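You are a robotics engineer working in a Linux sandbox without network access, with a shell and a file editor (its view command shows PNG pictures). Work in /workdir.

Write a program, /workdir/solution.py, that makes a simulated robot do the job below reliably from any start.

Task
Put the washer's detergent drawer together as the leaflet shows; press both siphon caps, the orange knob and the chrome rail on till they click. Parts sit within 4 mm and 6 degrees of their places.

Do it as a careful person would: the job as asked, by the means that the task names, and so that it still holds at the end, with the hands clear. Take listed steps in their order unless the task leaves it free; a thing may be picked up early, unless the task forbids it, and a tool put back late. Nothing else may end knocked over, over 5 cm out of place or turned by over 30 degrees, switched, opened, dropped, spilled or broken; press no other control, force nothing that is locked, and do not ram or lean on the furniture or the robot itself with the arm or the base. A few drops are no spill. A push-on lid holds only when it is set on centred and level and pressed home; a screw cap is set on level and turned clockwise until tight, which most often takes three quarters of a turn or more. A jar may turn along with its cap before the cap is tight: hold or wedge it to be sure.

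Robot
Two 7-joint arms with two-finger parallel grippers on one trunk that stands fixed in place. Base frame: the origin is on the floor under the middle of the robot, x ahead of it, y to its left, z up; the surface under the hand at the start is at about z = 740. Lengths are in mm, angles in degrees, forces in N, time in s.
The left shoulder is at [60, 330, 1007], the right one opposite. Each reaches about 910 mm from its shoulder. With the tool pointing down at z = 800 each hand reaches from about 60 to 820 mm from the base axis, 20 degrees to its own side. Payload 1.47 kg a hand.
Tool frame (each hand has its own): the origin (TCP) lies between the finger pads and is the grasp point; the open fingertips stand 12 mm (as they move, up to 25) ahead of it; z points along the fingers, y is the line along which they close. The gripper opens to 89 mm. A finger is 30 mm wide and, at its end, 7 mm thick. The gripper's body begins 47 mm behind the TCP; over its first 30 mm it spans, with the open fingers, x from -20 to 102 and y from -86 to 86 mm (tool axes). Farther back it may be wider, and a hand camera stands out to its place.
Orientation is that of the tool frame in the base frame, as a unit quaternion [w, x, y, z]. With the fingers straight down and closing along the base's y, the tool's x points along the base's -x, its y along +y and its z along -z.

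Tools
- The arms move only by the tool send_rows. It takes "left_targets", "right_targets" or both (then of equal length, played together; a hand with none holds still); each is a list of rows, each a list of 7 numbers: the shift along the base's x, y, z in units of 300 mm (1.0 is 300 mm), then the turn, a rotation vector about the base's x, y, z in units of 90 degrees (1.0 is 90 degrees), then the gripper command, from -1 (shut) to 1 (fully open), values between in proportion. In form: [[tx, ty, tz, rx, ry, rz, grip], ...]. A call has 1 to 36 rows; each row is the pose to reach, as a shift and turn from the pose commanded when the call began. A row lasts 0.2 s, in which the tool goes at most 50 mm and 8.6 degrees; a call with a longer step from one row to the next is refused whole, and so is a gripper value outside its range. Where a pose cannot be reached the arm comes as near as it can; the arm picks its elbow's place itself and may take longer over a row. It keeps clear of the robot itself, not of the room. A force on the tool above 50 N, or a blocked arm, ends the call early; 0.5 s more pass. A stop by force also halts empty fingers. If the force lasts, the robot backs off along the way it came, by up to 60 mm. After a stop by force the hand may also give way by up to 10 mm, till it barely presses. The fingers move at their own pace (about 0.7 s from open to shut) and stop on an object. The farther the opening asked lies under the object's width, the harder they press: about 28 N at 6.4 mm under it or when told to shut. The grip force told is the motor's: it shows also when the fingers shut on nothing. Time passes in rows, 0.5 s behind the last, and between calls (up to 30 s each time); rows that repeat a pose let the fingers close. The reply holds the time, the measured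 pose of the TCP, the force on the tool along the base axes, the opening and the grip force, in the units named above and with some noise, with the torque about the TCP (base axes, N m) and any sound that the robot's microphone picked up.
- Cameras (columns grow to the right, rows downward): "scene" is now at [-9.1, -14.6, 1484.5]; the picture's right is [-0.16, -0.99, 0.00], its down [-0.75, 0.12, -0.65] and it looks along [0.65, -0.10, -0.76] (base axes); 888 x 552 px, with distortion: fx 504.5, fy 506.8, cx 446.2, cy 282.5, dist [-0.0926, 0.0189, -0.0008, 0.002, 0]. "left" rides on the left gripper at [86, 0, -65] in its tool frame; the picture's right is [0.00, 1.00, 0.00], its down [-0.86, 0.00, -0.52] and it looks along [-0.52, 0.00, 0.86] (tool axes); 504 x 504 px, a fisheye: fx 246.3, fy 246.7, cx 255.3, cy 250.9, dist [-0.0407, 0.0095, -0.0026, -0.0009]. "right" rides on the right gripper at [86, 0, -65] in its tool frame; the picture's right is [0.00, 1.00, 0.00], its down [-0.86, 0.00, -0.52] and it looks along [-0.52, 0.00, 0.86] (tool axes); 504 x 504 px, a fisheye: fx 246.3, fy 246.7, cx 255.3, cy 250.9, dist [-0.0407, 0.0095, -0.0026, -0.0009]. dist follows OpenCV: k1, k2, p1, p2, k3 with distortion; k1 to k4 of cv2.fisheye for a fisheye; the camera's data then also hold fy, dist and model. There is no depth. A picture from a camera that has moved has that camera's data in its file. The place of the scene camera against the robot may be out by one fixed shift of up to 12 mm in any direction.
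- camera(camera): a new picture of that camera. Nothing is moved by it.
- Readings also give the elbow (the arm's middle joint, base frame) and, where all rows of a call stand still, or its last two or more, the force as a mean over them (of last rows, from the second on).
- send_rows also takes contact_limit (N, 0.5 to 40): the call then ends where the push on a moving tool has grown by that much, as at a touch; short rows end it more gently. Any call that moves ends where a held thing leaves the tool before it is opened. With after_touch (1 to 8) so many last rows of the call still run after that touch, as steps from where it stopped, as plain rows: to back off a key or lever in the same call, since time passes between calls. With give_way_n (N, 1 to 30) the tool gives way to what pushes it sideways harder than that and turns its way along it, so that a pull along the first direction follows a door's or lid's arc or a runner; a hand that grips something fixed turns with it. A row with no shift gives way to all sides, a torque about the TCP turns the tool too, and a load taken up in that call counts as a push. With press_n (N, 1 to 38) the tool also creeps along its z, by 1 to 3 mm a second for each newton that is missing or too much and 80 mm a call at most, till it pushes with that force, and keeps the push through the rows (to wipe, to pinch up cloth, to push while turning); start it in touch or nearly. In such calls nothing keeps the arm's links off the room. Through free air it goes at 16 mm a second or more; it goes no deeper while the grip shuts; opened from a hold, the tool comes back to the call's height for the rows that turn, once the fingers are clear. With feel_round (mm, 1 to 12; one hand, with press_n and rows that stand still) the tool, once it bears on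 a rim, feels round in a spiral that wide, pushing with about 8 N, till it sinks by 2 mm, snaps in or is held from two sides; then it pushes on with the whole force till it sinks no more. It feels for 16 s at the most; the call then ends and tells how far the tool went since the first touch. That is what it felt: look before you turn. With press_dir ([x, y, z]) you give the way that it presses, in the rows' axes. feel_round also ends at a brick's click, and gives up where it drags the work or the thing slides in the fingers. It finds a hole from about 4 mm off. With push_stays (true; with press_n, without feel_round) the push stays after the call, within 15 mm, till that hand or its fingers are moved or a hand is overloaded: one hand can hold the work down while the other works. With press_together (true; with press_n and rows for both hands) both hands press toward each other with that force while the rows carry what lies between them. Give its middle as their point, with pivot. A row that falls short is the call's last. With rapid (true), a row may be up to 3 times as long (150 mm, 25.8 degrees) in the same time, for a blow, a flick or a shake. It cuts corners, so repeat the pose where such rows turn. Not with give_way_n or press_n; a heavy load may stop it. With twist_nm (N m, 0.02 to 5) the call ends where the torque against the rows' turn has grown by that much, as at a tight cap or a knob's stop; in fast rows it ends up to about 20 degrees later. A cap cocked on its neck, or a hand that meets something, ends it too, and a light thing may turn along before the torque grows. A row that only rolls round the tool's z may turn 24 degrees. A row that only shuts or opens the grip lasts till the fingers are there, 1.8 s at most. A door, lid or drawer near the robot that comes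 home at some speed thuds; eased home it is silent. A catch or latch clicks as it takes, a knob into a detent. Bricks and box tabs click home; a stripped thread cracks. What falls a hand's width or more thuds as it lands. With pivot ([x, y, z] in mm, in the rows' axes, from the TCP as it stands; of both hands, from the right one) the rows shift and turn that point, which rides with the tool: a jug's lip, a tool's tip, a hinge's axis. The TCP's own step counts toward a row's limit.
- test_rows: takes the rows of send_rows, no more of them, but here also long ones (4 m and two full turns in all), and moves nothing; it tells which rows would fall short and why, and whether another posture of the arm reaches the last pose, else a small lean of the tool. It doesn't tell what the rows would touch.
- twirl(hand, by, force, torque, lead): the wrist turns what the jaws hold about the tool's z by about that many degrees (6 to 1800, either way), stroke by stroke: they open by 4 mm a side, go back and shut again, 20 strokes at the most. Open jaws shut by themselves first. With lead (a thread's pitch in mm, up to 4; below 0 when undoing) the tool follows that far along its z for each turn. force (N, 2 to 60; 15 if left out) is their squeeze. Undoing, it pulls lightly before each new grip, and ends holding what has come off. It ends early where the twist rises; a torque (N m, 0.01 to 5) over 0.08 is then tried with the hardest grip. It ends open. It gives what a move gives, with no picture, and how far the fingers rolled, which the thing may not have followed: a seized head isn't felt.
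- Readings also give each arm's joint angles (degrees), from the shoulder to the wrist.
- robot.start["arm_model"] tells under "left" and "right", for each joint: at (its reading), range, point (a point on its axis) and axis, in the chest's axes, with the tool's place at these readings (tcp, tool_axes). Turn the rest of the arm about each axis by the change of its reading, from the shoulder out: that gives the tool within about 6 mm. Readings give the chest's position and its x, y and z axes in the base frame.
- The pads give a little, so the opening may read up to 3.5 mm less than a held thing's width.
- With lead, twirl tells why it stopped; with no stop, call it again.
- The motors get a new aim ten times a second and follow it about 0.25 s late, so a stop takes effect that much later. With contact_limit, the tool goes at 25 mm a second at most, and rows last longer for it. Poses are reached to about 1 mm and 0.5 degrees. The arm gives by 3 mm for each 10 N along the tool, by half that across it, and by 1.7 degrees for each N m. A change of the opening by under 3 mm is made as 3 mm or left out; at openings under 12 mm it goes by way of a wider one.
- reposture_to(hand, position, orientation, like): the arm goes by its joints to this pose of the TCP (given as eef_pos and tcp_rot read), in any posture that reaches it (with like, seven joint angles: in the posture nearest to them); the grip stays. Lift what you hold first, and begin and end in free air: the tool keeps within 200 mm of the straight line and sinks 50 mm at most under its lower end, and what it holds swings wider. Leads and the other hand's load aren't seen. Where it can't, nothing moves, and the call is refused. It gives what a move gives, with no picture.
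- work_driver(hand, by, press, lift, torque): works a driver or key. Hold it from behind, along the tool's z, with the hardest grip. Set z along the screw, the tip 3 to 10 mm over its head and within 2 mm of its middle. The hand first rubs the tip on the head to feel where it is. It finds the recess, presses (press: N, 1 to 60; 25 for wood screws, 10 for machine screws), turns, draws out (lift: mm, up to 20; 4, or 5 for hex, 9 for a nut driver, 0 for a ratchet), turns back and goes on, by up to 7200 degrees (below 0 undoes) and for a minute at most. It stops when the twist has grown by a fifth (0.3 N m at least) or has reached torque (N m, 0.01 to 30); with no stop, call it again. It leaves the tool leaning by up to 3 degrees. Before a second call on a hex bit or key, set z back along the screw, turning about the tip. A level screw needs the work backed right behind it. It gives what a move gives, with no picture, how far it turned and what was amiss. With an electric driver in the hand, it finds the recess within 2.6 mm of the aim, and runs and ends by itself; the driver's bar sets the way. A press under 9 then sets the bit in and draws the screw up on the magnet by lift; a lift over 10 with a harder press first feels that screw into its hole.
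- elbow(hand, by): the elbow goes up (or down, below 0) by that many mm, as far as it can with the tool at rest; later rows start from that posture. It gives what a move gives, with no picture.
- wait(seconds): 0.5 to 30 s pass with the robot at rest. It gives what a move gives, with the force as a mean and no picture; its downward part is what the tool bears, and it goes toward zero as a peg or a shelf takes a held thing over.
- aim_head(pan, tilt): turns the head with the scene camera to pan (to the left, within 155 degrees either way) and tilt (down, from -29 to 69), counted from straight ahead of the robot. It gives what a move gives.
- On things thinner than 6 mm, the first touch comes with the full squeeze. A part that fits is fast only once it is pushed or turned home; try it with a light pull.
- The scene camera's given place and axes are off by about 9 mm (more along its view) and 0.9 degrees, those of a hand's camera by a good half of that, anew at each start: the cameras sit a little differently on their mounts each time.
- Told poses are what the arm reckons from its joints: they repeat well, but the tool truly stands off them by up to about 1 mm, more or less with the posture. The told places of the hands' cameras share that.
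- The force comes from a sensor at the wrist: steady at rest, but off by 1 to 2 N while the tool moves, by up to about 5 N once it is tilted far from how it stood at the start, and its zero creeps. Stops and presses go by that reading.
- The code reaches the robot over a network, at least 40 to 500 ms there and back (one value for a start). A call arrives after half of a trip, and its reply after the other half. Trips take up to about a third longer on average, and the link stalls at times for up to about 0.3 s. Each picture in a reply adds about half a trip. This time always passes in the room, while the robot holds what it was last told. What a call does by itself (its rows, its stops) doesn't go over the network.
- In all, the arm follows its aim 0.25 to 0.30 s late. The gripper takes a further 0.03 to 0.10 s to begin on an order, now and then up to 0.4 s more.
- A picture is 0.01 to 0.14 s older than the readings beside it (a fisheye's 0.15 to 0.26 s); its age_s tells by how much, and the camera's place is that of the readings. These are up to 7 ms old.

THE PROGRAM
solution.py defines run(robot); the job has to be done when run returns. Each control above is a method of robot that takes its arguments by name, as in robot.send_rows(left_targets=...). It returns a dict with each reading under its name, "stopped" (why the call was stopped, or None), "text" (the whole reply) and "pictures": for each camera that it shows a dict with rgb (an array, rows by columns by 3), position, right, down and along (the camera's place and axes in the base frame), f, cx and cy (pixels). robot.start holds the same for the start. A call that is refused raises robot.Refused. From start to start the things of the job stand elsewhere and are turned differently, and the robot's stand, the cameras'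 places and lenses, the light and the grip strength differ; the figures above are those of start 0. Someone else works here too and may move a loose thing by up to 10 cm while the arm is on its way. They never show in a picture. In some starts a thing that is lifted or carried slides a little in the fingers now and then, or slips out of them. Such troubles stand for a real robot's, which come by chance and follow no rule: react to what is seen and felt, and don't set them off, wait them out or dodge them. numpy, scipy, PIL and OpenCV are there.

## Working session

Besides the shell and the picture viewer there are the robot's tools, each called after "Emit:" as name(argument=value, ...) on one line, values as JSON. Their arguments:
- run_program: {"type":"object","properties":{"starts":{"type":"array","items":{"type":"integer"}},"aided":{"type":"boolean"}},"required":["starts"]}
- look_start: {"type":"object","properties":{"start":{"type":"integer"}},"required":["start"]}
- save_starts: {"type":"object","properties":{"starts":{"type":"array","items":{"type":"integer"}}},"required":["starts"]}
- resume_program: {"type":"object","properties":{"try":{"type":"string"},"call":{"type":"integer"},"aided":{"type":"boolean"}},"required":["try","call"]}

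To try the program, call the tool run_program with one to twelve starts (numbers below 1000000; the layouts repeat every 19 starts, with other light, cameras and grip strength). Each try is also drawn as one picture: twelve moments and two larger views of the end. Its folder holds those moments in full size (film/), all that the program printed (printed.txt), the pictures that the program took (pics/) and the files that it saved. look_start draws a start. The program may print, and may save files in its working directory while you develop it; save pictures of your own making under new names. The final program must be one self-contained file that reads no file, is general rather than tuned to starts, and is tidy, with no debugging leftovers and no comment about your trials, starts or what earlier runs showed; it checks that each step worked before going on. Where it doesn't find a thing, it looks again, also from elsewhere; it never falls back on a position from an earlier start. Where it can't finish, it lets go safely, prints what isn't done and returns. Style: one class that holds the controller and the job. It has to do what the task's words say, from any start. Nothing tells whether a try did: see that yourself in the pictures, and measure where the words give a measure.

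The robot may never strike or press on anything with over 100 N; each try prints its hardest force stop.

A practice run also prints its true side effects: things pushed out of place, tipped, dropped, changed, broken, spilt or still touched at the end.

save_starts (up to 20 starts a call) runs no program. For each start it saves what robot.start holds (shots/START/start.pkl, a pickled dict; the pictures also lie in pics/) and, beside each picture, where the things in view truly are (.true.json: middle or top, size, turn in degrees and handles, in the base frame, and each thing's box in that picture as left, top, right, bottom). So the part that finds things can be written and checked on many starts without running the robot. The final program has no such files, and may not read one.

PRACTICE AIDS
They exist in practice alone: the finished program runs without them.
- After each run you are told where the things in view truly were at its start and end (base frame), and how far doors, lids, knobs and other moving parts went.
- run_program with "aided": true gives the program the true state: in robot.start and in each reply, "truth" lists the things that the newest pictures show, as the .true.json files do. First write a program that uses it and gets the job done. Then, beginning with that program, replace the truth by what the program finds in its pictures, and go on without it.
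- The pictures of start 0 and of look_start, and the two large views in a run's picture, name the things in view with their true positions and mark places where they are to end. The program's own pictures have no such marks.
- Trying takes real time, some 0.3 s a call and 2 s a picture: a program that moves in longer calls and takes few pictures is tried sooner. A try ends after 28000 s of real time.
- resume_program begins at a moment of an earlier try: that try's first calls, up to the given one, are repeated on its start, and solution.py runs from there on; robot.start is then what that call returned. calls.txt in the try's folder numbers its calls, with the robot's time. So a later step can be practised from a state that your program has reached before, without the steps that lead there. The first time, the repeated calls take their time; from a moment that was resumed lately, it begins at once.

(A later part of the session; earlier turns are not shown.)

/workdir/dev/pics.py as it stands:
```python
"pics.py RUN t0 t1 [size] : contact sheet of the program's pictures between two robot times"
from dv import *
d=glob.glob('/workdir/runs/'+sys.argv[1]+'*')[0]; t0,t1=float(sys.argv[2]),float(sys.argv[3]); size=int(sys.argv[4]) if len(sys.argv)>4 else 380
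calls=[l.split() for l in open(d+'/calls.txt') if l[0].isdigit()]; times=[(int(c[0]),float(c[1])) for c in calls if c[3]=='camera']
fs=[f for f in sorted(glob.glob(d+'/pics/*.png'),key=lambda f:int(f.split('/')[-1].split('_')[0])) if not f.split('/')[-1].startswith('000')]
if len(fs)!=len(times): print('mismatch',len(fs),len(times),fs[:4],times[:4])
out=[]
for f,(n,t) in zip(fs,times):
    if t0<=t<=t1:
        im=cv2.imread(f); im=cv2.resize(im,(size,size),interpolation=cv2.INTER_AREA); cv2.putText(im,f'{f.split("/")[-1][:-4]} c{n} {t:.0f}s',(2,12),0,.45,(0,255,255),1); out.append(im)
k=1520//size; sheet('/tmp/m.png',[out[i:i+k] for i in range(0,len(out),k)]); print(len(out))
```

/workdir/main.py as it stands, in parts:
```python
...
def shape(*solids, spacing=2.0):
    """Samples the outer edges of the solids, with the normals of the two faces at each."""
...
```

View /tmp/m.png

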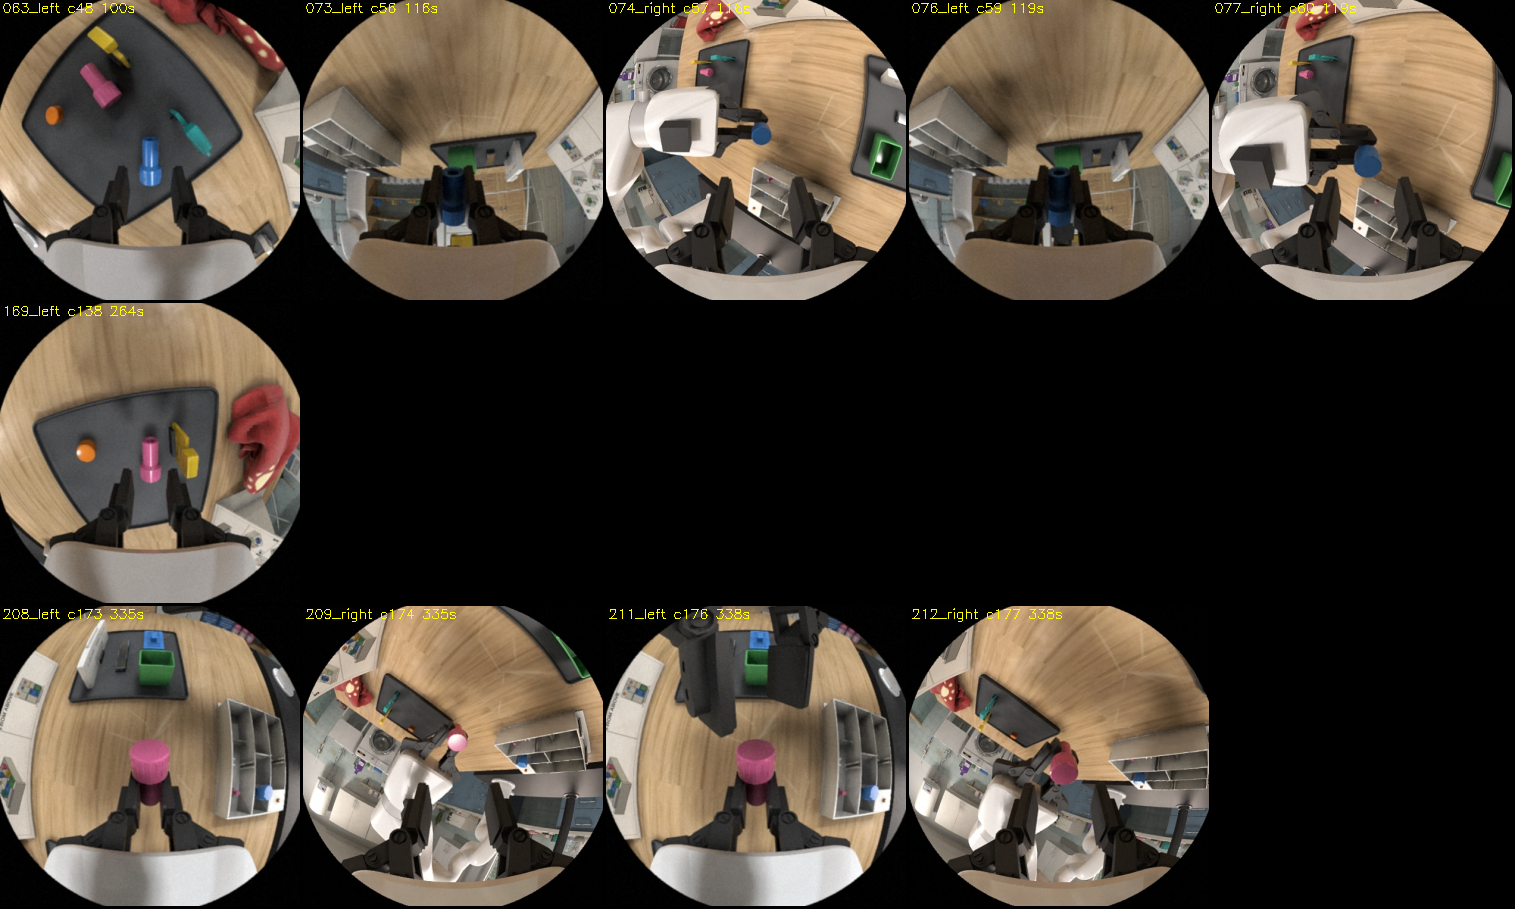

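Emit:
run_program(starts=[139,140,141,142,143,144,145,146,147,148,149,150])

```text
start 139: the program ran to its end; ended at 799 s after 357 calls; force stops 1, the hardest at 50 N; side effects: none; picture: runs/026_start139/film.png
truly, at the start (base frame, mm): detergent drawer shell middle [576.0, -14.0, 769.0], turned 82.0 degrees; liquid gate middle [661.0, 172.0, 775.0], turned -90.0 degrees; drawer divider middle [661.0, 292.0, 775.0], turned -90.0 degrees; prewash insert middle [553.0, -207.0, 773.0], turned -84.0 degrees; softener cover middle [568.0, -342.0, 756.0], turned 6.0 degrees; drawer front panel middle [694.0, -262.0, 782.0], turned -84.0 degrees; blue siphon cap middle [521.0, 204.0, 757.0], turned 124.0 degrees; pink siphon cap middle [574.0, 250.0, 757.0], turned 14.0 degrees; release knob middle [551.0, 302.0, 752.0], turned -90.0 degrees; chrome grip rail middle [630.0, -269.0, 751.0], turned -84.0 degrees; drawer front tray middle [615.0, -271.0, 749.0], turned -84.0 degrees; drawer insert tray middle [601.0, 232.0, 749.0], turned -90.0 degrees
truly, at the end (base frame, mm): detergent drawer shell middle [353.0, -11.0, 769.0], turned 0.0 degrees; liquid gate middle [303.0, -6.0, 775.0], turned 0.0 degrees; drawer divider middle [406.0, 10.0, 775.0], turned 0.0 degrees; prewash insert middle [405.0, -67.0, 773.0], turned 1.0 degrees; softener cover middle [357.0, -54.0, 794.0], turned 0.0 degrees; drawer front panel middle [353.0, -113.0, 782.0], turned 0.0 degrees; blue siphon cap middle [356.0, 58.0, 779.0], turned 119.0 degrees; pink siphon cap middle [405.0, 58.0, 779.0], turned 64.0 degrees; release knob middle [303.0, 75.0, 798.0], turned -33.0 degrees; chrome grip rail middle [353.0, -116.0, 822.0], turned 0.0 degrees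; drawer front tray middle [615.0, -271.0, 749.0], turned -84.0 degrees; drawer insert tray middle [602.0, 231.0, 749.0], turned -89.0 degrees; hand towel middle [566.0, -709.0, 1173.0], its own corners [[445.0, -712.0, 1045.0], [684.0, -719.0, 1047.0], [682.0, -696.0, 1055.0], [448.0, -701.0, 1056.0]], 6% lying open
Setback: the fingers did not close on the cover.
The drawer is put together.

start 140: the program ran to its end; ended at 770 s after 346 calls; force stops 0; side effects: none; picture: runs/026_start140/film.png
truly, at the start (base frame, mm): detergent drawer shell middle [510.0, -32.0, 769.0], turned 94.0 degrees; liquid gate middle [671.0, 160.0, 775.0], turned -92.0 degrees; drawer divider middle [675.0, 279.0, 775.0], turned -92.0 degrees; prewash insert middle [567.0, -205.0, 773.0], turned -100.0 degrees; softener cover middle [543.0, -338.0, 756.0], turned -10.0 degrees; drawer front panel middle [686.0, -298.0, 782.0], turned -100.0 degrees; blue siphon cap middle [602.0, 151.0, 757.0], turned 154.0 degrees; pink siphon cap middle [531.0, 173.0, 757.0], turned 132.0 degrees; release knob middle [566.0, 294.0, 752.0], turned -92.0 degrees; chrome grip rail middle [623.0, -287.0, 751.0], turned -100.0 degrees; drawer insert tray middle [613.0, 222.0, 749.0], turned -92.0 degrees; drawer front tray middle [609.0, -284.0, 749.0], turned -100.0 degrees
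truly, at the end (base frame, mm): detergent drawer shell middle [360.0, -9.0, 769.0], turned 0.0 degrees; liquid gate middle [311.0, -6.0, 775.0], turned 0.0 degrees; drawer divider middle [413.0, 12.0, 775.0], turned 0.0 degrees; prewash insert middle [413.0, -64.0, 773.0], turned 1.0 degrees; softener cover middle [364.0, -53.0, 794.0], turned 0.0 degrees; drawer front panel middle [362.0, -111.0, 782.0], turned 0.0 degrees; blue siphon cap middle [363.0, 60.0, 779.0], turned 120.0 degrees; pink siphon cap middle [412.0, 60.0, 779.0], turned 108.0 degrees; release knob middle [310.0, 77.0, 798.0], turned -37.0 degrees; chrome grip rail middle [362.0, -115.0, 822.0], turned 0.0 degrees; drawer front tray middle [608.0, -284.0, 749.0], turned -100.0 degrees; drawer insert tray middle [613.0, 222.0, 749.0], turned -92.0 degrees; hand towel middle [566.0, -708.0, 1173.0], its own corners [[445.0, -712.0, 1045.0], [684.0, -719.0, 1047.0], [682.0, -696.0, 1055.0], [448.0, -701.0, 1056.0]], 6% lying open
The drawer is put together.

start 141: the program ran to its end; ended at 677 s after 361 calls; force stops 0; side effects: none; picture: runs/026_start141/film.png
truly, at the start (base frame, mm): detergent drawer shell middle [608.0, -16.0, 769.0], turned 98.0 degrees; liquid gate middle [684.0, 172.0, 775.0], turned -87.0 degrees; drawer divider middle [677.0, 292.0, 775.0], turned -87.0 degrees; prewash insert middle [551.0, -210.0, 773.0], turned -83.0 degrees; softener cover middle [567.0, -344.0, 756.0], turned 7.0 degrees; drawer front panel middle [692.0, -263.0, 782.0], turned -83.0 degrees; blue siphon cap middle [602.0, 159.0, 757.0], turned -60.0 degrees; pink siphon cap middle [572.0, 217.0, 757.0], turned -73.0 degrees; release knob middle [567.0,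 296.0, 752.0], turned -87.0 degrees; chrome grip rail middle [629.0, -271.0, 751.0], turned -83.0 degrees; drawer insert tray middle [621.0, 228.0, 749.0], turned -87.0 degrees; drawer front tray middle [614.0, -273.0, 749.0], turned -83.0 degrees; detergent drawer leaflet middle [893.0, -137.0, 873.0], turned -96.0 degrees
truly, at the end (base frame, mm): detergent drawer shell middle [374.0, 4.0, 769.0], turned 0.0 degrees; liquid gate middle [325.0, 8.0, 775.0], turned 0.0 degrees; drawer divider middle [427.0, 25.0, 775.0], turned 0.0 degrees; prewash insert middle [426.0, -54.0, 773.0], turned -1.0 degrees; softener cover middle [378.0, -40.0, 794.0], turned 0.0 degrees; drawer front panel middle [375.0, -98.0, 782.0], turned 0.0 degrees; blue siphon cap middle [377.0, 73.0, 779.0], turned 80.0 degrees; pink siphon cap middle [427.0, 73.0, 779.0], turned 101.0 degrees; release knob middle [325.0, 89.0, 798.0], turned -33.0 degrees; chrome grip rail middle [375.0, -102.0, 822.0], turned 0.0 degrees; drawer front tray middle [614.0, -273.0, 749.0], turned -83.0 degrees; drawer insert tray middle [624.0, 226.0, 749.0], turned -84.0 degrees; hand towel middle [566.0, -709.0, 1173.0], its own corners [[445.0, -712.0, 1045.0], [684.0, -719.0, 1047.0], [682.0, -696.0, 1055.0], [448.0, -701.0, 1056.0]], 6% lying open
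Setback: the fingers met something on the way to the insert.
The drawer is put together.

start 142: the program ran to its end; ended at 676 s after 355 calls; force stops 0; side effects: none; picture: runs/026_start142/film.png
truly, at the start (base frame, mm): detergent drawer shell middle [577.0, -95.0, 769.0], turned -96.0 degrees; liquid gate middle [727.0, 147.0, 775.0], turned -93.0 degrees; drawer divider middle [733.0, 267.0, 775.0], turned -93.0 degrees; prewash insert middle [611.0, -286.0, 773.0], turned -93.0 degrees; softener cover middle [603.0, -421.0, 756.0], turned -3.0 degrees; drawer front panel middle [740.0, -364.0, 782.0], turned -93.0 degrees; blue siphon cap middle [687.0, 222.0, 757.0], turned 55.0 degrees; pink siphon cap middle [594.0, 187.0, 757.0], turned -43.0 degrees; release knob middle [624.0, 282.0, 752.0], turned -93.0 degrees; chrome grip rail middle [676.0, -360.0, 751.0], turned -93.0 degrees; drawer insert tray middle [670.0, 210.0, 749.0], turned -93.0 degrees; small red t-shirt middle [909.0, 199.0, 764.0], its own corners (two of the hem, then the upper outer ends) [[916.0, 170.0, 741.0], [928.0, 192.0, 741.0], [886.0, 249.0, 741.0], [989.0, 183.0, 747.0]], the middle of its top edge [848.0, 199.0, 750.0], 23% lying open
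truly, at the end (base frame, mm): detergent drawer shell middle [421.0, -9.0, 769.0], turned 0.0 degrees; liquid gate middle [372.0, -5.0, 775.0], turned 0.0 degrees; drawer divider middle [474.0, 12.0, 775.0], turned 0.0 degrees; prewash insert middle [474.0, -65.0, 773.0], turned 0.0 degrees; softener cover middle [424.0, -53.0, 794.0], turned 0.0 degrees; drawer front panel middle [421.0, -111.0, 782.0], turned 0.0 degrees; blue siphon cap middle [424.0, 60.0, 779.0], turned 82.0 degrees; pink siphon cap middle [474.0, 60.0, 779.0], turned 92.0 degrees; release knob middle [372.0, 77.0, 798.0], turned -51.0 degrees; chrome grip rail middle [421.0, -114.0, 822.0], turned 0.0 degrees; drawer front tray middle [661.0, -360.0, 749.0], turned -94.0 degrees; drawer insert tray middle [669.0, 209.0, 749.0], turned -92.0 degrees
The drawer is put together.

start 143: the program ran to its end; ended at 701 s after 348 calls; force stops 0; side effects: none; picture: runs/026_start143/film.png
truly, at the start (base frame, mm): detergent drawer shell middle [585.0, -130.0, 769.0], turned -90.0 degrees; liquid gate middle [680.0, 67.0, 775.0], turned -83.0 degrees; drawer divider middle [665.0, 186.0, 775.0], turned -83.0 degrees; prewash insert middle [560.0, -291.0, 773.0], turned -95.0 degrees; softener cover middle [548.0, -425.0, 756.0], turned -5.0 degrees; drawer front panel middle [687.0, -373.0, 782.0], turned -95.0 degrees; blue siphon cap middle [543.0, 50.0, 756.0], turned -9.0 degrees; pink siphon cap middle [613.0, 17.0, 757.0], turned -111.0 degrees; release knob middle [555.0, 183.0, 752.0], turned -83.0 degrees; chrome grip rail middle [624.0, -367.0, 751.0], turned -95.0 degrees; drawer front tray middle [609.0, -366.0, 749.0], turned -95.0 degrees; drawer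 insert tray middle [613.0, 120.0, 749.0], turned -83.0 degrees
truly, at the end (base frame, mm): detergent drawer shell middle [375.0, -10.0, 769.0], turned 0.0 degrees; liquid gate middle [325.0, -6.0, 775.0], turned 0.0 degrees; drawer divider middle [427.0, 11.0, 775.0], turned 0.0 degrees; prewash insert middle [428.0, -67.0, 773.0], turned 0.0 degrees; softener cover middle [378.0, -53.0, 794.0], turned 0.0 degrees; drawer front panel middle [376.0, -112.0, 782.0], turned 0.0 degrees; blue siphon cap middle [378.0, 59.0, 779.0], turned -74.0 degrees; pink siphon cap middle [427.0, 59.0, 779.0], turned 150.0 degrees; release knob middle [325.0, 76.0, 798.0], turned -19.0 degrees; chrome grip rail middle [376.0, -116.0, 822.0], turned 0.0 degrees; drawer front tray middle [609.0, -366.0, 749.0], turned -95.0 degrees; drawer insert tray middle [615.0, 117.0, 749.0], turned -80.0 degrees
The drawer is put together.

start 144: the program ran to its end; ended at 890 s after 391 calls; force stops 0; side effects: none; picture: runs/026_start144/film.png
truly, at the start (base frame, mm): detergent drawer shell middle [640.0, -42.0, 769.0], turned 103.0 degrees; liquid gate middle [713.0, 178.0, 775.0], turned -90.0 degrees; drawer divider middle [713.0, 298.0, 775.0], turned -90.0 degrees; prewash insert middle [593.0, -239.0, 773.0], turned -82.0 degrees; softener cover middle [611.0, -373.0, 756.0], turned 8.0 degrees; drawer front panel middle [735.0, -291.0, 782.0], turned -82.0 degrees; blue siphon cap middle [635.0, 158.0, 757.0], turned -108.0 degrees; pink siphon cap middle [611.0, 214.0, 757.0], turned 151.0 degrees; release knob middle [603.0, 308.0, 752.0], turned -90.0 degrees; chrome grip rail middle [671.0, -299.0, 751.0], turned -82.0 degrees; hand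 towel middle [616.0, -709.0, 1173.0], its own corners [[495.0, -712.0, 1045.0], [734.0, -719.0, 1047.0], [732.0, -696.0, 1055.0], [498.0, -701.0, 1056.0]], 6% lying open; drawer insert tray middle [653.0, 238.0, 749.0], turned -90.0 degrees
truly, at the end (base frame, mm): detergent drawer shell middle [382.0, -7.0, 769.0], turned 0.0 degrees; liquid gate middle [333.0, -3.0, 775.0], turned 0.0 degrees; drawer divider middle [436.0, 13.0, 775.0], turned 0.0 degrees; prewash insert middle [435.0, -63.0, 773.0], turned -1.0 degrees; softener cover middle [385.0, -52.0, 794.0], turned 0.0 degrees; drawer front panel middle [383.0, -109.0, 782.0], turned 0.0 degrees; blue siphon cap middle [386.0, 62.0, 779.0], turned 120.0 degrees; pink siphon cap middle [435.0, 62.0, 779.0], turned 133.0 degrees; release knob middle [333.0, 79.0, 798.0], turned -43.0 degrees; chrome grip rail middle [383.0, -113.0, 822.0], turned 0.0 degrees; drawer front tray middle [656.0, -301.0, 749.0], turned -82.0 degrees; drawer insert tray middle [654.0, 238.0, 749.0], turned -90.0 degrees; hand towel middle [616.0, -709.0, 1173.0], its own corners [[495.0, -712.0, 1045.0], [734.0, -719.0, 1047.0], [732.0, -696.0, 1055.0], [498.0, -701.0, 1056.0]], 6% lying open
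The drawer is put together.

start 145: the program ran to its end; ended at 692 s after 360 calls; force stops 0; side effects: none; picture: runs/026_start145/film.png
truly, at the start (base frame, mm): detergent drawer shell middle [667.0, -39.0, 769.0], turned -68.0 degrees; liquid gate middle [772.0, 173.0, 775.0], turned -90.0 degrees; drawer divider middle [773.0, 293.0, 775.0], turned -90.0 degrees; prewash insert middle [655.0, -243.0, 773.0], turned -86.0 degrees; softener cover middle [664.0, -378.0, 756.0], turned 4.0 degrees; drawer front panel middle [793.0, -304.0, 782.0], turned -86.0 degrees; blue siphon cap middle [705.0, 153.0, 757.0], turned -100.0 degrees; pink siphon cap middle [627.0, 217.0, 757.0], turned -178.0 degrees; release knob middle [663.0, 303.0, 752.0], turned -90.0 degrees; chrome grip rail middle [729.0, -308.0, 751.0], turned -86.0 degrees; drawer front tray middle [714.0, -309.0, 749.0], turned -86.0 degrees
truly, at the end (base frame, mm): detergent drawer shell middle [433.0, -6.0, 769.0], turned 0.0 degrees; liquid gate middle [384.0, -1.0, 775.0], turned 0.0 degrees; drawer divider middle [486.0, 15.0, 775.0], turned 0.0 degrees; prewash insert middle [487.0, -61.0, 773.0], turned 0.0 degrees; softener cover middle [436.0, -50.0, 794.0], turned 0.0 degrees; drawer front panel middle [433.0, -108.0, 782.0], turned 0.0 degrees; blue siphon cap middle [437.0, 63.0, 779.0], turned 110.0 degrees; pink siphon cap middle [486.0, 63.0, 779.0], turned 84.0 degrees; release knob middle [384.0, 80.0, 798.0], turned -57.0 degrees; chrome grip rail middle [433.0, -112.0, 822.0], turned 0.0 degrees; drawer front tray middle [719.0, -309.0, 749.0], turned -86.0 degrees; drawer insert tray middle [714.0, 233.0, 749.0], turned -90.0 degrees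; hand towel middle [666.0, -709.0, 1173.0], its own corners [[545.0, -712.0, 1045.0], [784.0, -719.0, 1047.0], [782.0, -696.0, 1055.0], [548.0, -701.0, 1056.0]], 6% lying open
Setback: the fingers did not close on the cover.
The drawer is put together.

start 146: the program ran to its end; ended at 646 s after 375 calls; force stops 0; side effects: none; picture: runs/026_start146/film.png
truly, at the start (base frame, mm): detergent drawer shell middle [648.0, 76.0, 769.0], turned -90.0 degrees; liquid gate middle [738.0, 261.0, 775.0], turned -86.0 degrees; drawer divider middle [730.0, 381.0, 775.0], turned -86.0 degrees; prewash insert middle [605.0, -121.0, 773.0], turned -84.0 degrees; softener cover middle [618.0, -256.0, 756.0], turned 6.0 degrees; drawer front panel middle [745.0, -177.0, 782.0], turned -84.0 degrees; blue siphon cap middle [598.0, 344.0, 757.0], turned -179.0 degrees; pink siphon cap middle [680.0, 325.0, 757.0], turned 90.0 degrees; release knob middle [620.0, 384.0, 752.0], turned -86.0 degrees; chrome grip rail middle [681.0, -184.0, 751.0], turned -84.0 degrees; drawer front tray middle [666.0, -185.0, 749.0], turned -84.0 degrees; drawer insert tray middle [674.0, 317.0, 749.0], turned -86.0 degrees
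truly, at the end (base frame, mm): detergent drawer shell middle [416.0, -8.0, 769.0], turned -2.0 degrees; liquid gate middle [367.0, -2.0, 775.0], turned -2.0 degrees; drawer divider middle [470.0, 12.0, 775.0], turned -2.0 degrees; prewash insert middle [468.0, -64.0, 773.0], turned -1.0 degrees; softener cover middle [418.0, -51.0, 794.0], turned -3.0 degrees; drawer front panel middle [414.0, -109.0, 782.0], turned -2.0 degrees; blue siphon cap middle [421.0, 61.0, 779.0], turned 119.0 degrees; pink siphon cap middle [471.0, 60.0, 779.0], turned 91.0 degrees; release knob middle [369.0, 80.0, 798.0], turned -53.0 degrees; chrome grip rail middle [414.0, -113.0, 822.0], turned -2.0 degrees; hand towel middle [616.0, -609.0, 1173.0], its own corners [[495.0, -612.0, 1045.0], [734.0, -619.0, 1047.0], [732.0, -596.0, 1055.0], [498.0, -601.0, 1056.0]], 6% lying open; drawer insert tray middle [674.0, 318.0, 749.0], turned -88.0 degrees; drawer front tray middle [666.0, -185.0, 749.0], turned -84.0 degrees
The drawer is put together.

start 147: the program ran to its end; ended at 756 s after 399 calls; force stops 0; side effects: none; picture: runs/026_start147/film.png
truly, at the start (base frame, mm): detergent drawer shell middle [630.0, 0.0, 769.0], turned 91.0 degrees; liquid gate middle [665.0, 222.0, 775.0], turned -94.0 degrees; drawer divider middle [674.0, 341.0, 775.0], turned -94.0 degrees; prewash insert middle [560.0, -169.0, 773.0], turned -96.0 degrees; softener cover middle [545.0, -303.0, 756.0], turned -6.0 degrees; drawer front panel middle [686.0, -254.0, 782.0], turned -96.0 degrees; blue siphon cap middle [510.0, 298.0, 757.0], turned -110.0 degrees; pink siphon cap middle [630.0, 315.0, 757.0], turned -134.0 degrees; release knob middle [565.0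, 359.0, 752.0], turned -94.0 degrees; chrome grip rail middle [622.0, -247.0, 751.0], turned -96.0 degrees; drawer front tray middle [607.0, -245.0, 749.0], turned -96.0 degrees; drawer insert tray middle [610.0, 286.0, 749.0], turned -94.0 degrees
truly, at the end (base frame, mm): detergent drawer shell middle [297.0, -67.0, 769.0], turned 0.0 degrees; liquid gate middle [247.0, -63.0, 775.0], turned 0.0 degrees; drawer divider middle [350.0, -46.0, 775.0], turned 0.0 degrees; prewash insert middle [349.0, -123.0, 773.0], turned 0.0 degrees; softener cover middle [300.0, -110.0, 794.0], turned 0.0 degrees; drawer front panel middle [297.0, -169.0, 782.0], turned 0.0 degrees; blue siphon cap middle [300.0, 2.0, 779.0], turned 118.0 degrees; pink siphon cap middle [349.0, 2.0, 779.0], turned 132.0 degrees; release knob middle [247.0, 19.0, 798.0], turned -65.0 degrees; chrome grip rail middle [297.0, -173.0, 822.0], turned 0.0 degrees; drawer insert tray middle [606.0, 288.0, 749.0], turned -96.0 degrees; drawer front tray middle [607.0, -245.0, 749.0], turned -96.0 degrees; hand towel middle [566.0, -659.0, 1173.0], its own corners [[445.0, -662.0, 1045.0], [684.0, -669.0, 1047.0], [682.0, -646.0, 1055.0], [448.0, -651.0, 1056.0]], 6% lying open
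Setback: the views of the shell do not agree.
Setback: the knob slipped out of the fingers.
The drawer is put together.

start 148: the program ran to its end; ended at 755 s after 345 calls; force stops 0; side effects: none; picture: runs/026_start148/film.png
truly, at the start (base frame, mm): detergent drawer shell middle [586.0, -89.0, 769.0], turned -109.0 degrees; liquid gate middle [714.0, 117.0, 775.0], turned -91.0 degrees; drawer divider middle [716.0, 237.0, 775.0], turned -91.0 degrees; prewash insert middle [606.0, -295.0, 773.0], turned -84.0 degrees; softener cover middle [620.0, -429.0, 756.0], turned 6.0 degrees; drawer front panel middle [746.0, -350.0, 782.0], turned -84.0 degrees; blue siphon cap middle [642.0, 127.0, 757.0], turned 87.0 degrees; pink siphon cap middle [565.0, 177.0, 757.0], turned -1.0 degrees; release knob middle [606.0, 249.0, 752.0], turned -91.0 degrees; chrome grip rail middle [683.0, -357.0, 751.0], turned -84.0 degrees; drawer insert tray middle [655.0, 178.0, 749.0], turned -91.0 degrees; hand towel middle [616.0, -759.0, 1173.0], its own corners [[495.0, -762.0, 1045.0], [734.0, -769.0, 1047.0], [732.0, -746.0, 1055.0], [498.0, -751.0, 1056.0]], 6% lying open
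truly, at the end (base frame, mm): detergent drawer shell middle [369.0, -8.0, 769.0], turned 0.0 degrees; liquid gate middle [320.0, -3.0, 775.0], turned 0.0 degrees; drawer divider middle [421.0, 13.0, 775.0], turned 0.0 degrees; prewash insert middle [421.0, -64.0, 773.0], turned 0.0 degrees; softener cover middle [372.0, -51.0, 794.0], turned 0.0 degrees; drawer front panel middle [368.0, -109.0, 782.0], turned -1.0 degrees; blue siphon cap middle [372.0, 61.0, 779.0], turned 123.0 degrees; pink siphon cap middle [422.0, 61.0, 779.0], turned 158.0 degrees; release knob middle [320.0, 79.0, 798.0], turned -41.0 degrees; chrome grip rail middle [368.0, -113.0, 822.0], turned -1.0 degrees; drawer front tray middle [668.0, -359.0, 749.0], turned -84.0 degrees; drawer insert tray middle [654.0, 178.0, 749.0], turned -91.0 degrees
The drawer is put together.

start 149: the program ran to its end; ended at 746 s after 379 calls; force stops 0; side effects: none; picture: runs/026_start149/film.png
truly, at the start (base frame, mm): detergent drawer shell middle [609.0, 1.0, 769.0], turned -68.0 degrees; liquid gate middle [685.0, 214.0, 775.0], turned -85.0 degrees; drawer divider middle [675.0, 334.0, 775.0], turned -85.0 degrees; prewash insert middle [561.0, -197.0, 773.0], turned -96.0 degrees; softener cover middle [547.0, -331.0, 756.0], turned -6.0 degrees; drawer front panel middle [687.0, -280.0, 782.0], turned -96.0 degrees; blue siphon cap middle [524.0, 236.0, 757.0], turned 117.0 degrees; pink siphon cap middle [647.0, 214.0, 757.0], turned 73.0 degrees; release knob middle [564.0, 334.0, 752.0], turned -85.0 degrees; chrome grip rail middle [624.0, -274.0, 751.0], turned -96.0 degrees; drawer insert tray middle [620.0, 268.0, 749.0], turned -85.0 degrees
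truly, at the end (base frame, mm): detergent drawer shell middle [382.0, -8.0, 769.0], turned 0.0 degrees; liquid gate middle [332.0, -4.0, 775.0], turned 0.0 degrees; drawer divider middle [434.0, 13.0, 775.0], turned 0.0 degrees; prewash insert middle [433.0, -65.0, 773.0], turned 0.0 degrees; softener cover middle [385.0, -52.0, 794.0], turned 0.0 degrees; drawer front panel middle [382.0, -111.0, 782.0], turned 0.0 degrees; blue siphon cap middle [385.0, 61.0, 779.0], turned 120.0 degrees; pink siphon cap middle [434.0, 60.0, 779.0], turned 50.0 degrees; release knob middle [332.0, 78.0, 798.0], turned -44.0 degrees; chrome grip rail middle [382.0, -114.0, 822.0], turned 0.0 degrees; drawer front tray middle [608.0, -272.0, 749.0], turned -96.0 degrees; drawer insert tray middle [620.0, 269.0, 749.0], turned -86.0 degrees; hand towel middle [566.0, -708.0, 1173.0], its own corners [[445.0, -712.0, 1045.0], [684.0, -719.0, 1047.0], [682.0, -696.0, 1055.0], [448.0, -701.0, 1056.0]], 6% lying open
The drawer is put together.

start 150: the program ran to its end; ended at 962 s after 469 calls; force stops 0; side effects: none; picture: runs/026_start150/film.png
truly, at the start (base frame, mm): detergent drawer shell middle [637.0, 103.0, 769.0], turned -92.0 degrees; liquid gate middle [727.0, 302.0, 775.0], turned -87.0 degrees; drawer divider middle [721.0, 422.0, 775.0], turned -87.0 degrees; prewash insert middle [610.0, -102.0, 773.0], turned -93.0 degrees; softener cover middle [602.0, -237.0, 756.0], turned -3.0 degrees; drawer front panel middle [739.0, -180.0, 782.0], turned -93.0 degrees; blue siphon cap middle [566.0, 347.0, 757.0], turned 84.0 degrees; pink siphon cap middle [671.0, 251.0, 757.0], turned 180.0 degrees; release knob middle [611.0, 426.0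, 752.0], turned -87.0 degrees; chrome grip rail middle [676.0, -176.0, 751.0], turned -93.0 degrees; drawer front tray middle [661.0, -175.0, 749.0], turned -93.0 degrees; drawer insert tray middle [664.0, 359.0, 749.0], turned -87.0 degrees
truly, at the end (base frame, mm): detergent drawer shell middle [392.0, -9.0, 769.0], turned 1.0 degrees; liquid gate middle [342.0, -6.0, 775.0], turned 1.0 degrees; drawer divider middle [444.0, 13.0, 775.0], turned 1.0 degrees; prewash insert middle [445.0, -64.0, 773.0], turned 1.0 degrees; softener cover middle [396.0, -53.0, 794.0], turned 1.0 degrees; drawer front panel middle [394.0, -111.0, 782.0], turned 1.0 degrees; blue siphon cap middle [393.0, 60.0, 779.0], turned 80.0 degrees; pink siphon cap middle [443.0, 61.0, 779.0], turned 89.0 degrees; release knob middle [341.0, 76.0, 798.0], turned 150.0 degrees; chrome grip rail middle [394.0, -115.0, 822.0], turned 1.0 degrees; hand towel middle [616.0, -609.0, 1173.0], its own corners [[495.0, -612.0, 1045.0], [734.0, -619.0, 1047.0], [732.0, -596.0, 1055.0], [498.0, -601.0, 1056.0]], 6% lying open; drawer insert tray middle [663.0, 360.0, 749.0], turned -88.0 degrees; drawer front tray middle [661.0, -175.0, 749.0], turned -93.0 degrees
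Setback: the pink cap slipped out of the fingers.
Setback: the knob slipped out of the fingers.
Setback: the knob slipped out of the fingers.
The drawer is put together.
```

```bash
cd /workdir; for s in 139 147 150; do echo "== $s"; cat runs/026_start$s/printed.txt; grep -n reposture runs/026_start$s/calls.txt | awk '{printf "%s@%s ", $1,$2}' | sed -E 's/[0-9]+://g'; echo; done; grep -v -E 'send_rows$|camera$|reposture_to$' runs/026_start139/calls.txt
```

```text
== 139
Setback: the fingers did not close on the cover.
The drawer is put together.
2@6.5 4@13.8 90@211.4 161@367.8 230@524.0 233@530.3 237@540.8 355@793.3 357@798.5 
== 147
Setback: the views of the shell do not agree.
Setback: the knob slipped out of the fingers.
The drawer is put together.
1@3.5 3@10.3 35@82.3 36@83.2 125@248.7 175@341.1 283@538.3 284@539.8 397@752.0 399@756.4 
== 150
Setback: the pink cap slipped out of the fingers.
Setback: the knob slipped out of the fingers.
Setback: the knob slipped out of the fingers.
The drawer is put together.
1@4.1 3@11.1 118@244.2 120@249.0 127@265.0 137@288.8 187@388.2 279@581.6 324@665.4 325@666.7 361@741.0 363@745.9 370@761.6 380@786.0 467@957.2 469@962.1 
5 15.2 s aim_head
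```

View /workdir/runs/026_start147/film.png

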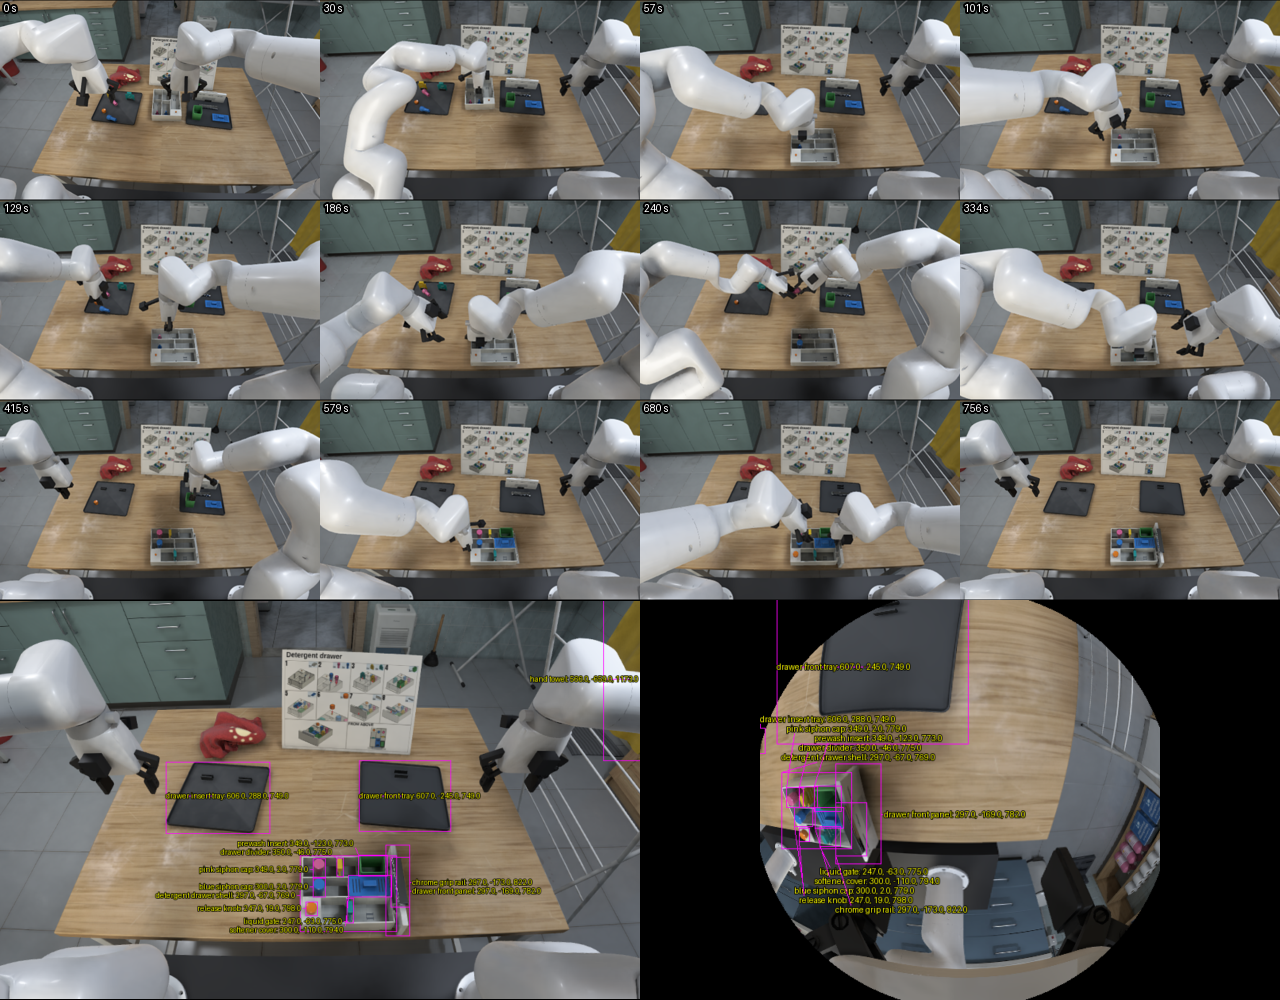

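```bash
cd /workdir && p(){ sed -n "$2" runs/026_start$1/calls.txt | awk '{printf "%s:%s:%s ", $1,$2,substr($4,1,4)}'; echo; }; p 147 '272,284p'; p 150 '314,325p'; p 150 '345,363p'; cd dev; python3 pics.py 026_start147 515 575 250; cp /tmp/m.png /tmp/m1.png; python3 pics.py 026_start150 640 800 250; python3 -c "
import cv2,numpy as np
L=[cv2.imread(f'/tmp/m{k}.png') for k in ('1','')]; w=max(a.shape[1] for a in L)
cv2.imwrite('/tmp/m.png',np.vstack([cv2.copyMakeBorder(i,0,0,0,w-i.shape[1],0) for i in L]))"
```

```text
272:514.9:came 273:517.0:send 274:519.3:send 275:520.7:send 276:522.3:send 277:523.4:send 278:526.2:send 279:528.2:send 280:532.1:send 281:534.1:send 282:536.8:send 283:538.3:repo 284:539.8:repo 
314:643.1:send 315:645.6:send 316:647.1:send 317:648.9:send 318:650.2:send 319:653.2:send 320:655.4:send 321:659.2:send 322:661.2:send 323:663.6:send 324:665.4:repo 325:666.7:repo 
345:710.4:send 346:712.7:send 347:717.2:send 348:720.6:send 349:720.9:came 350:721.2:came 351:723.6:send 352:723.8:came 353:724.1:came 354:725.4:send 355:727.9:send 356:729.6:send 357:731.0:send 358:733.5:send 359:737.4:send 360:739.0:send 361:741.0:repo 362:744.4:send 363:745.9:repo 
7
19
```

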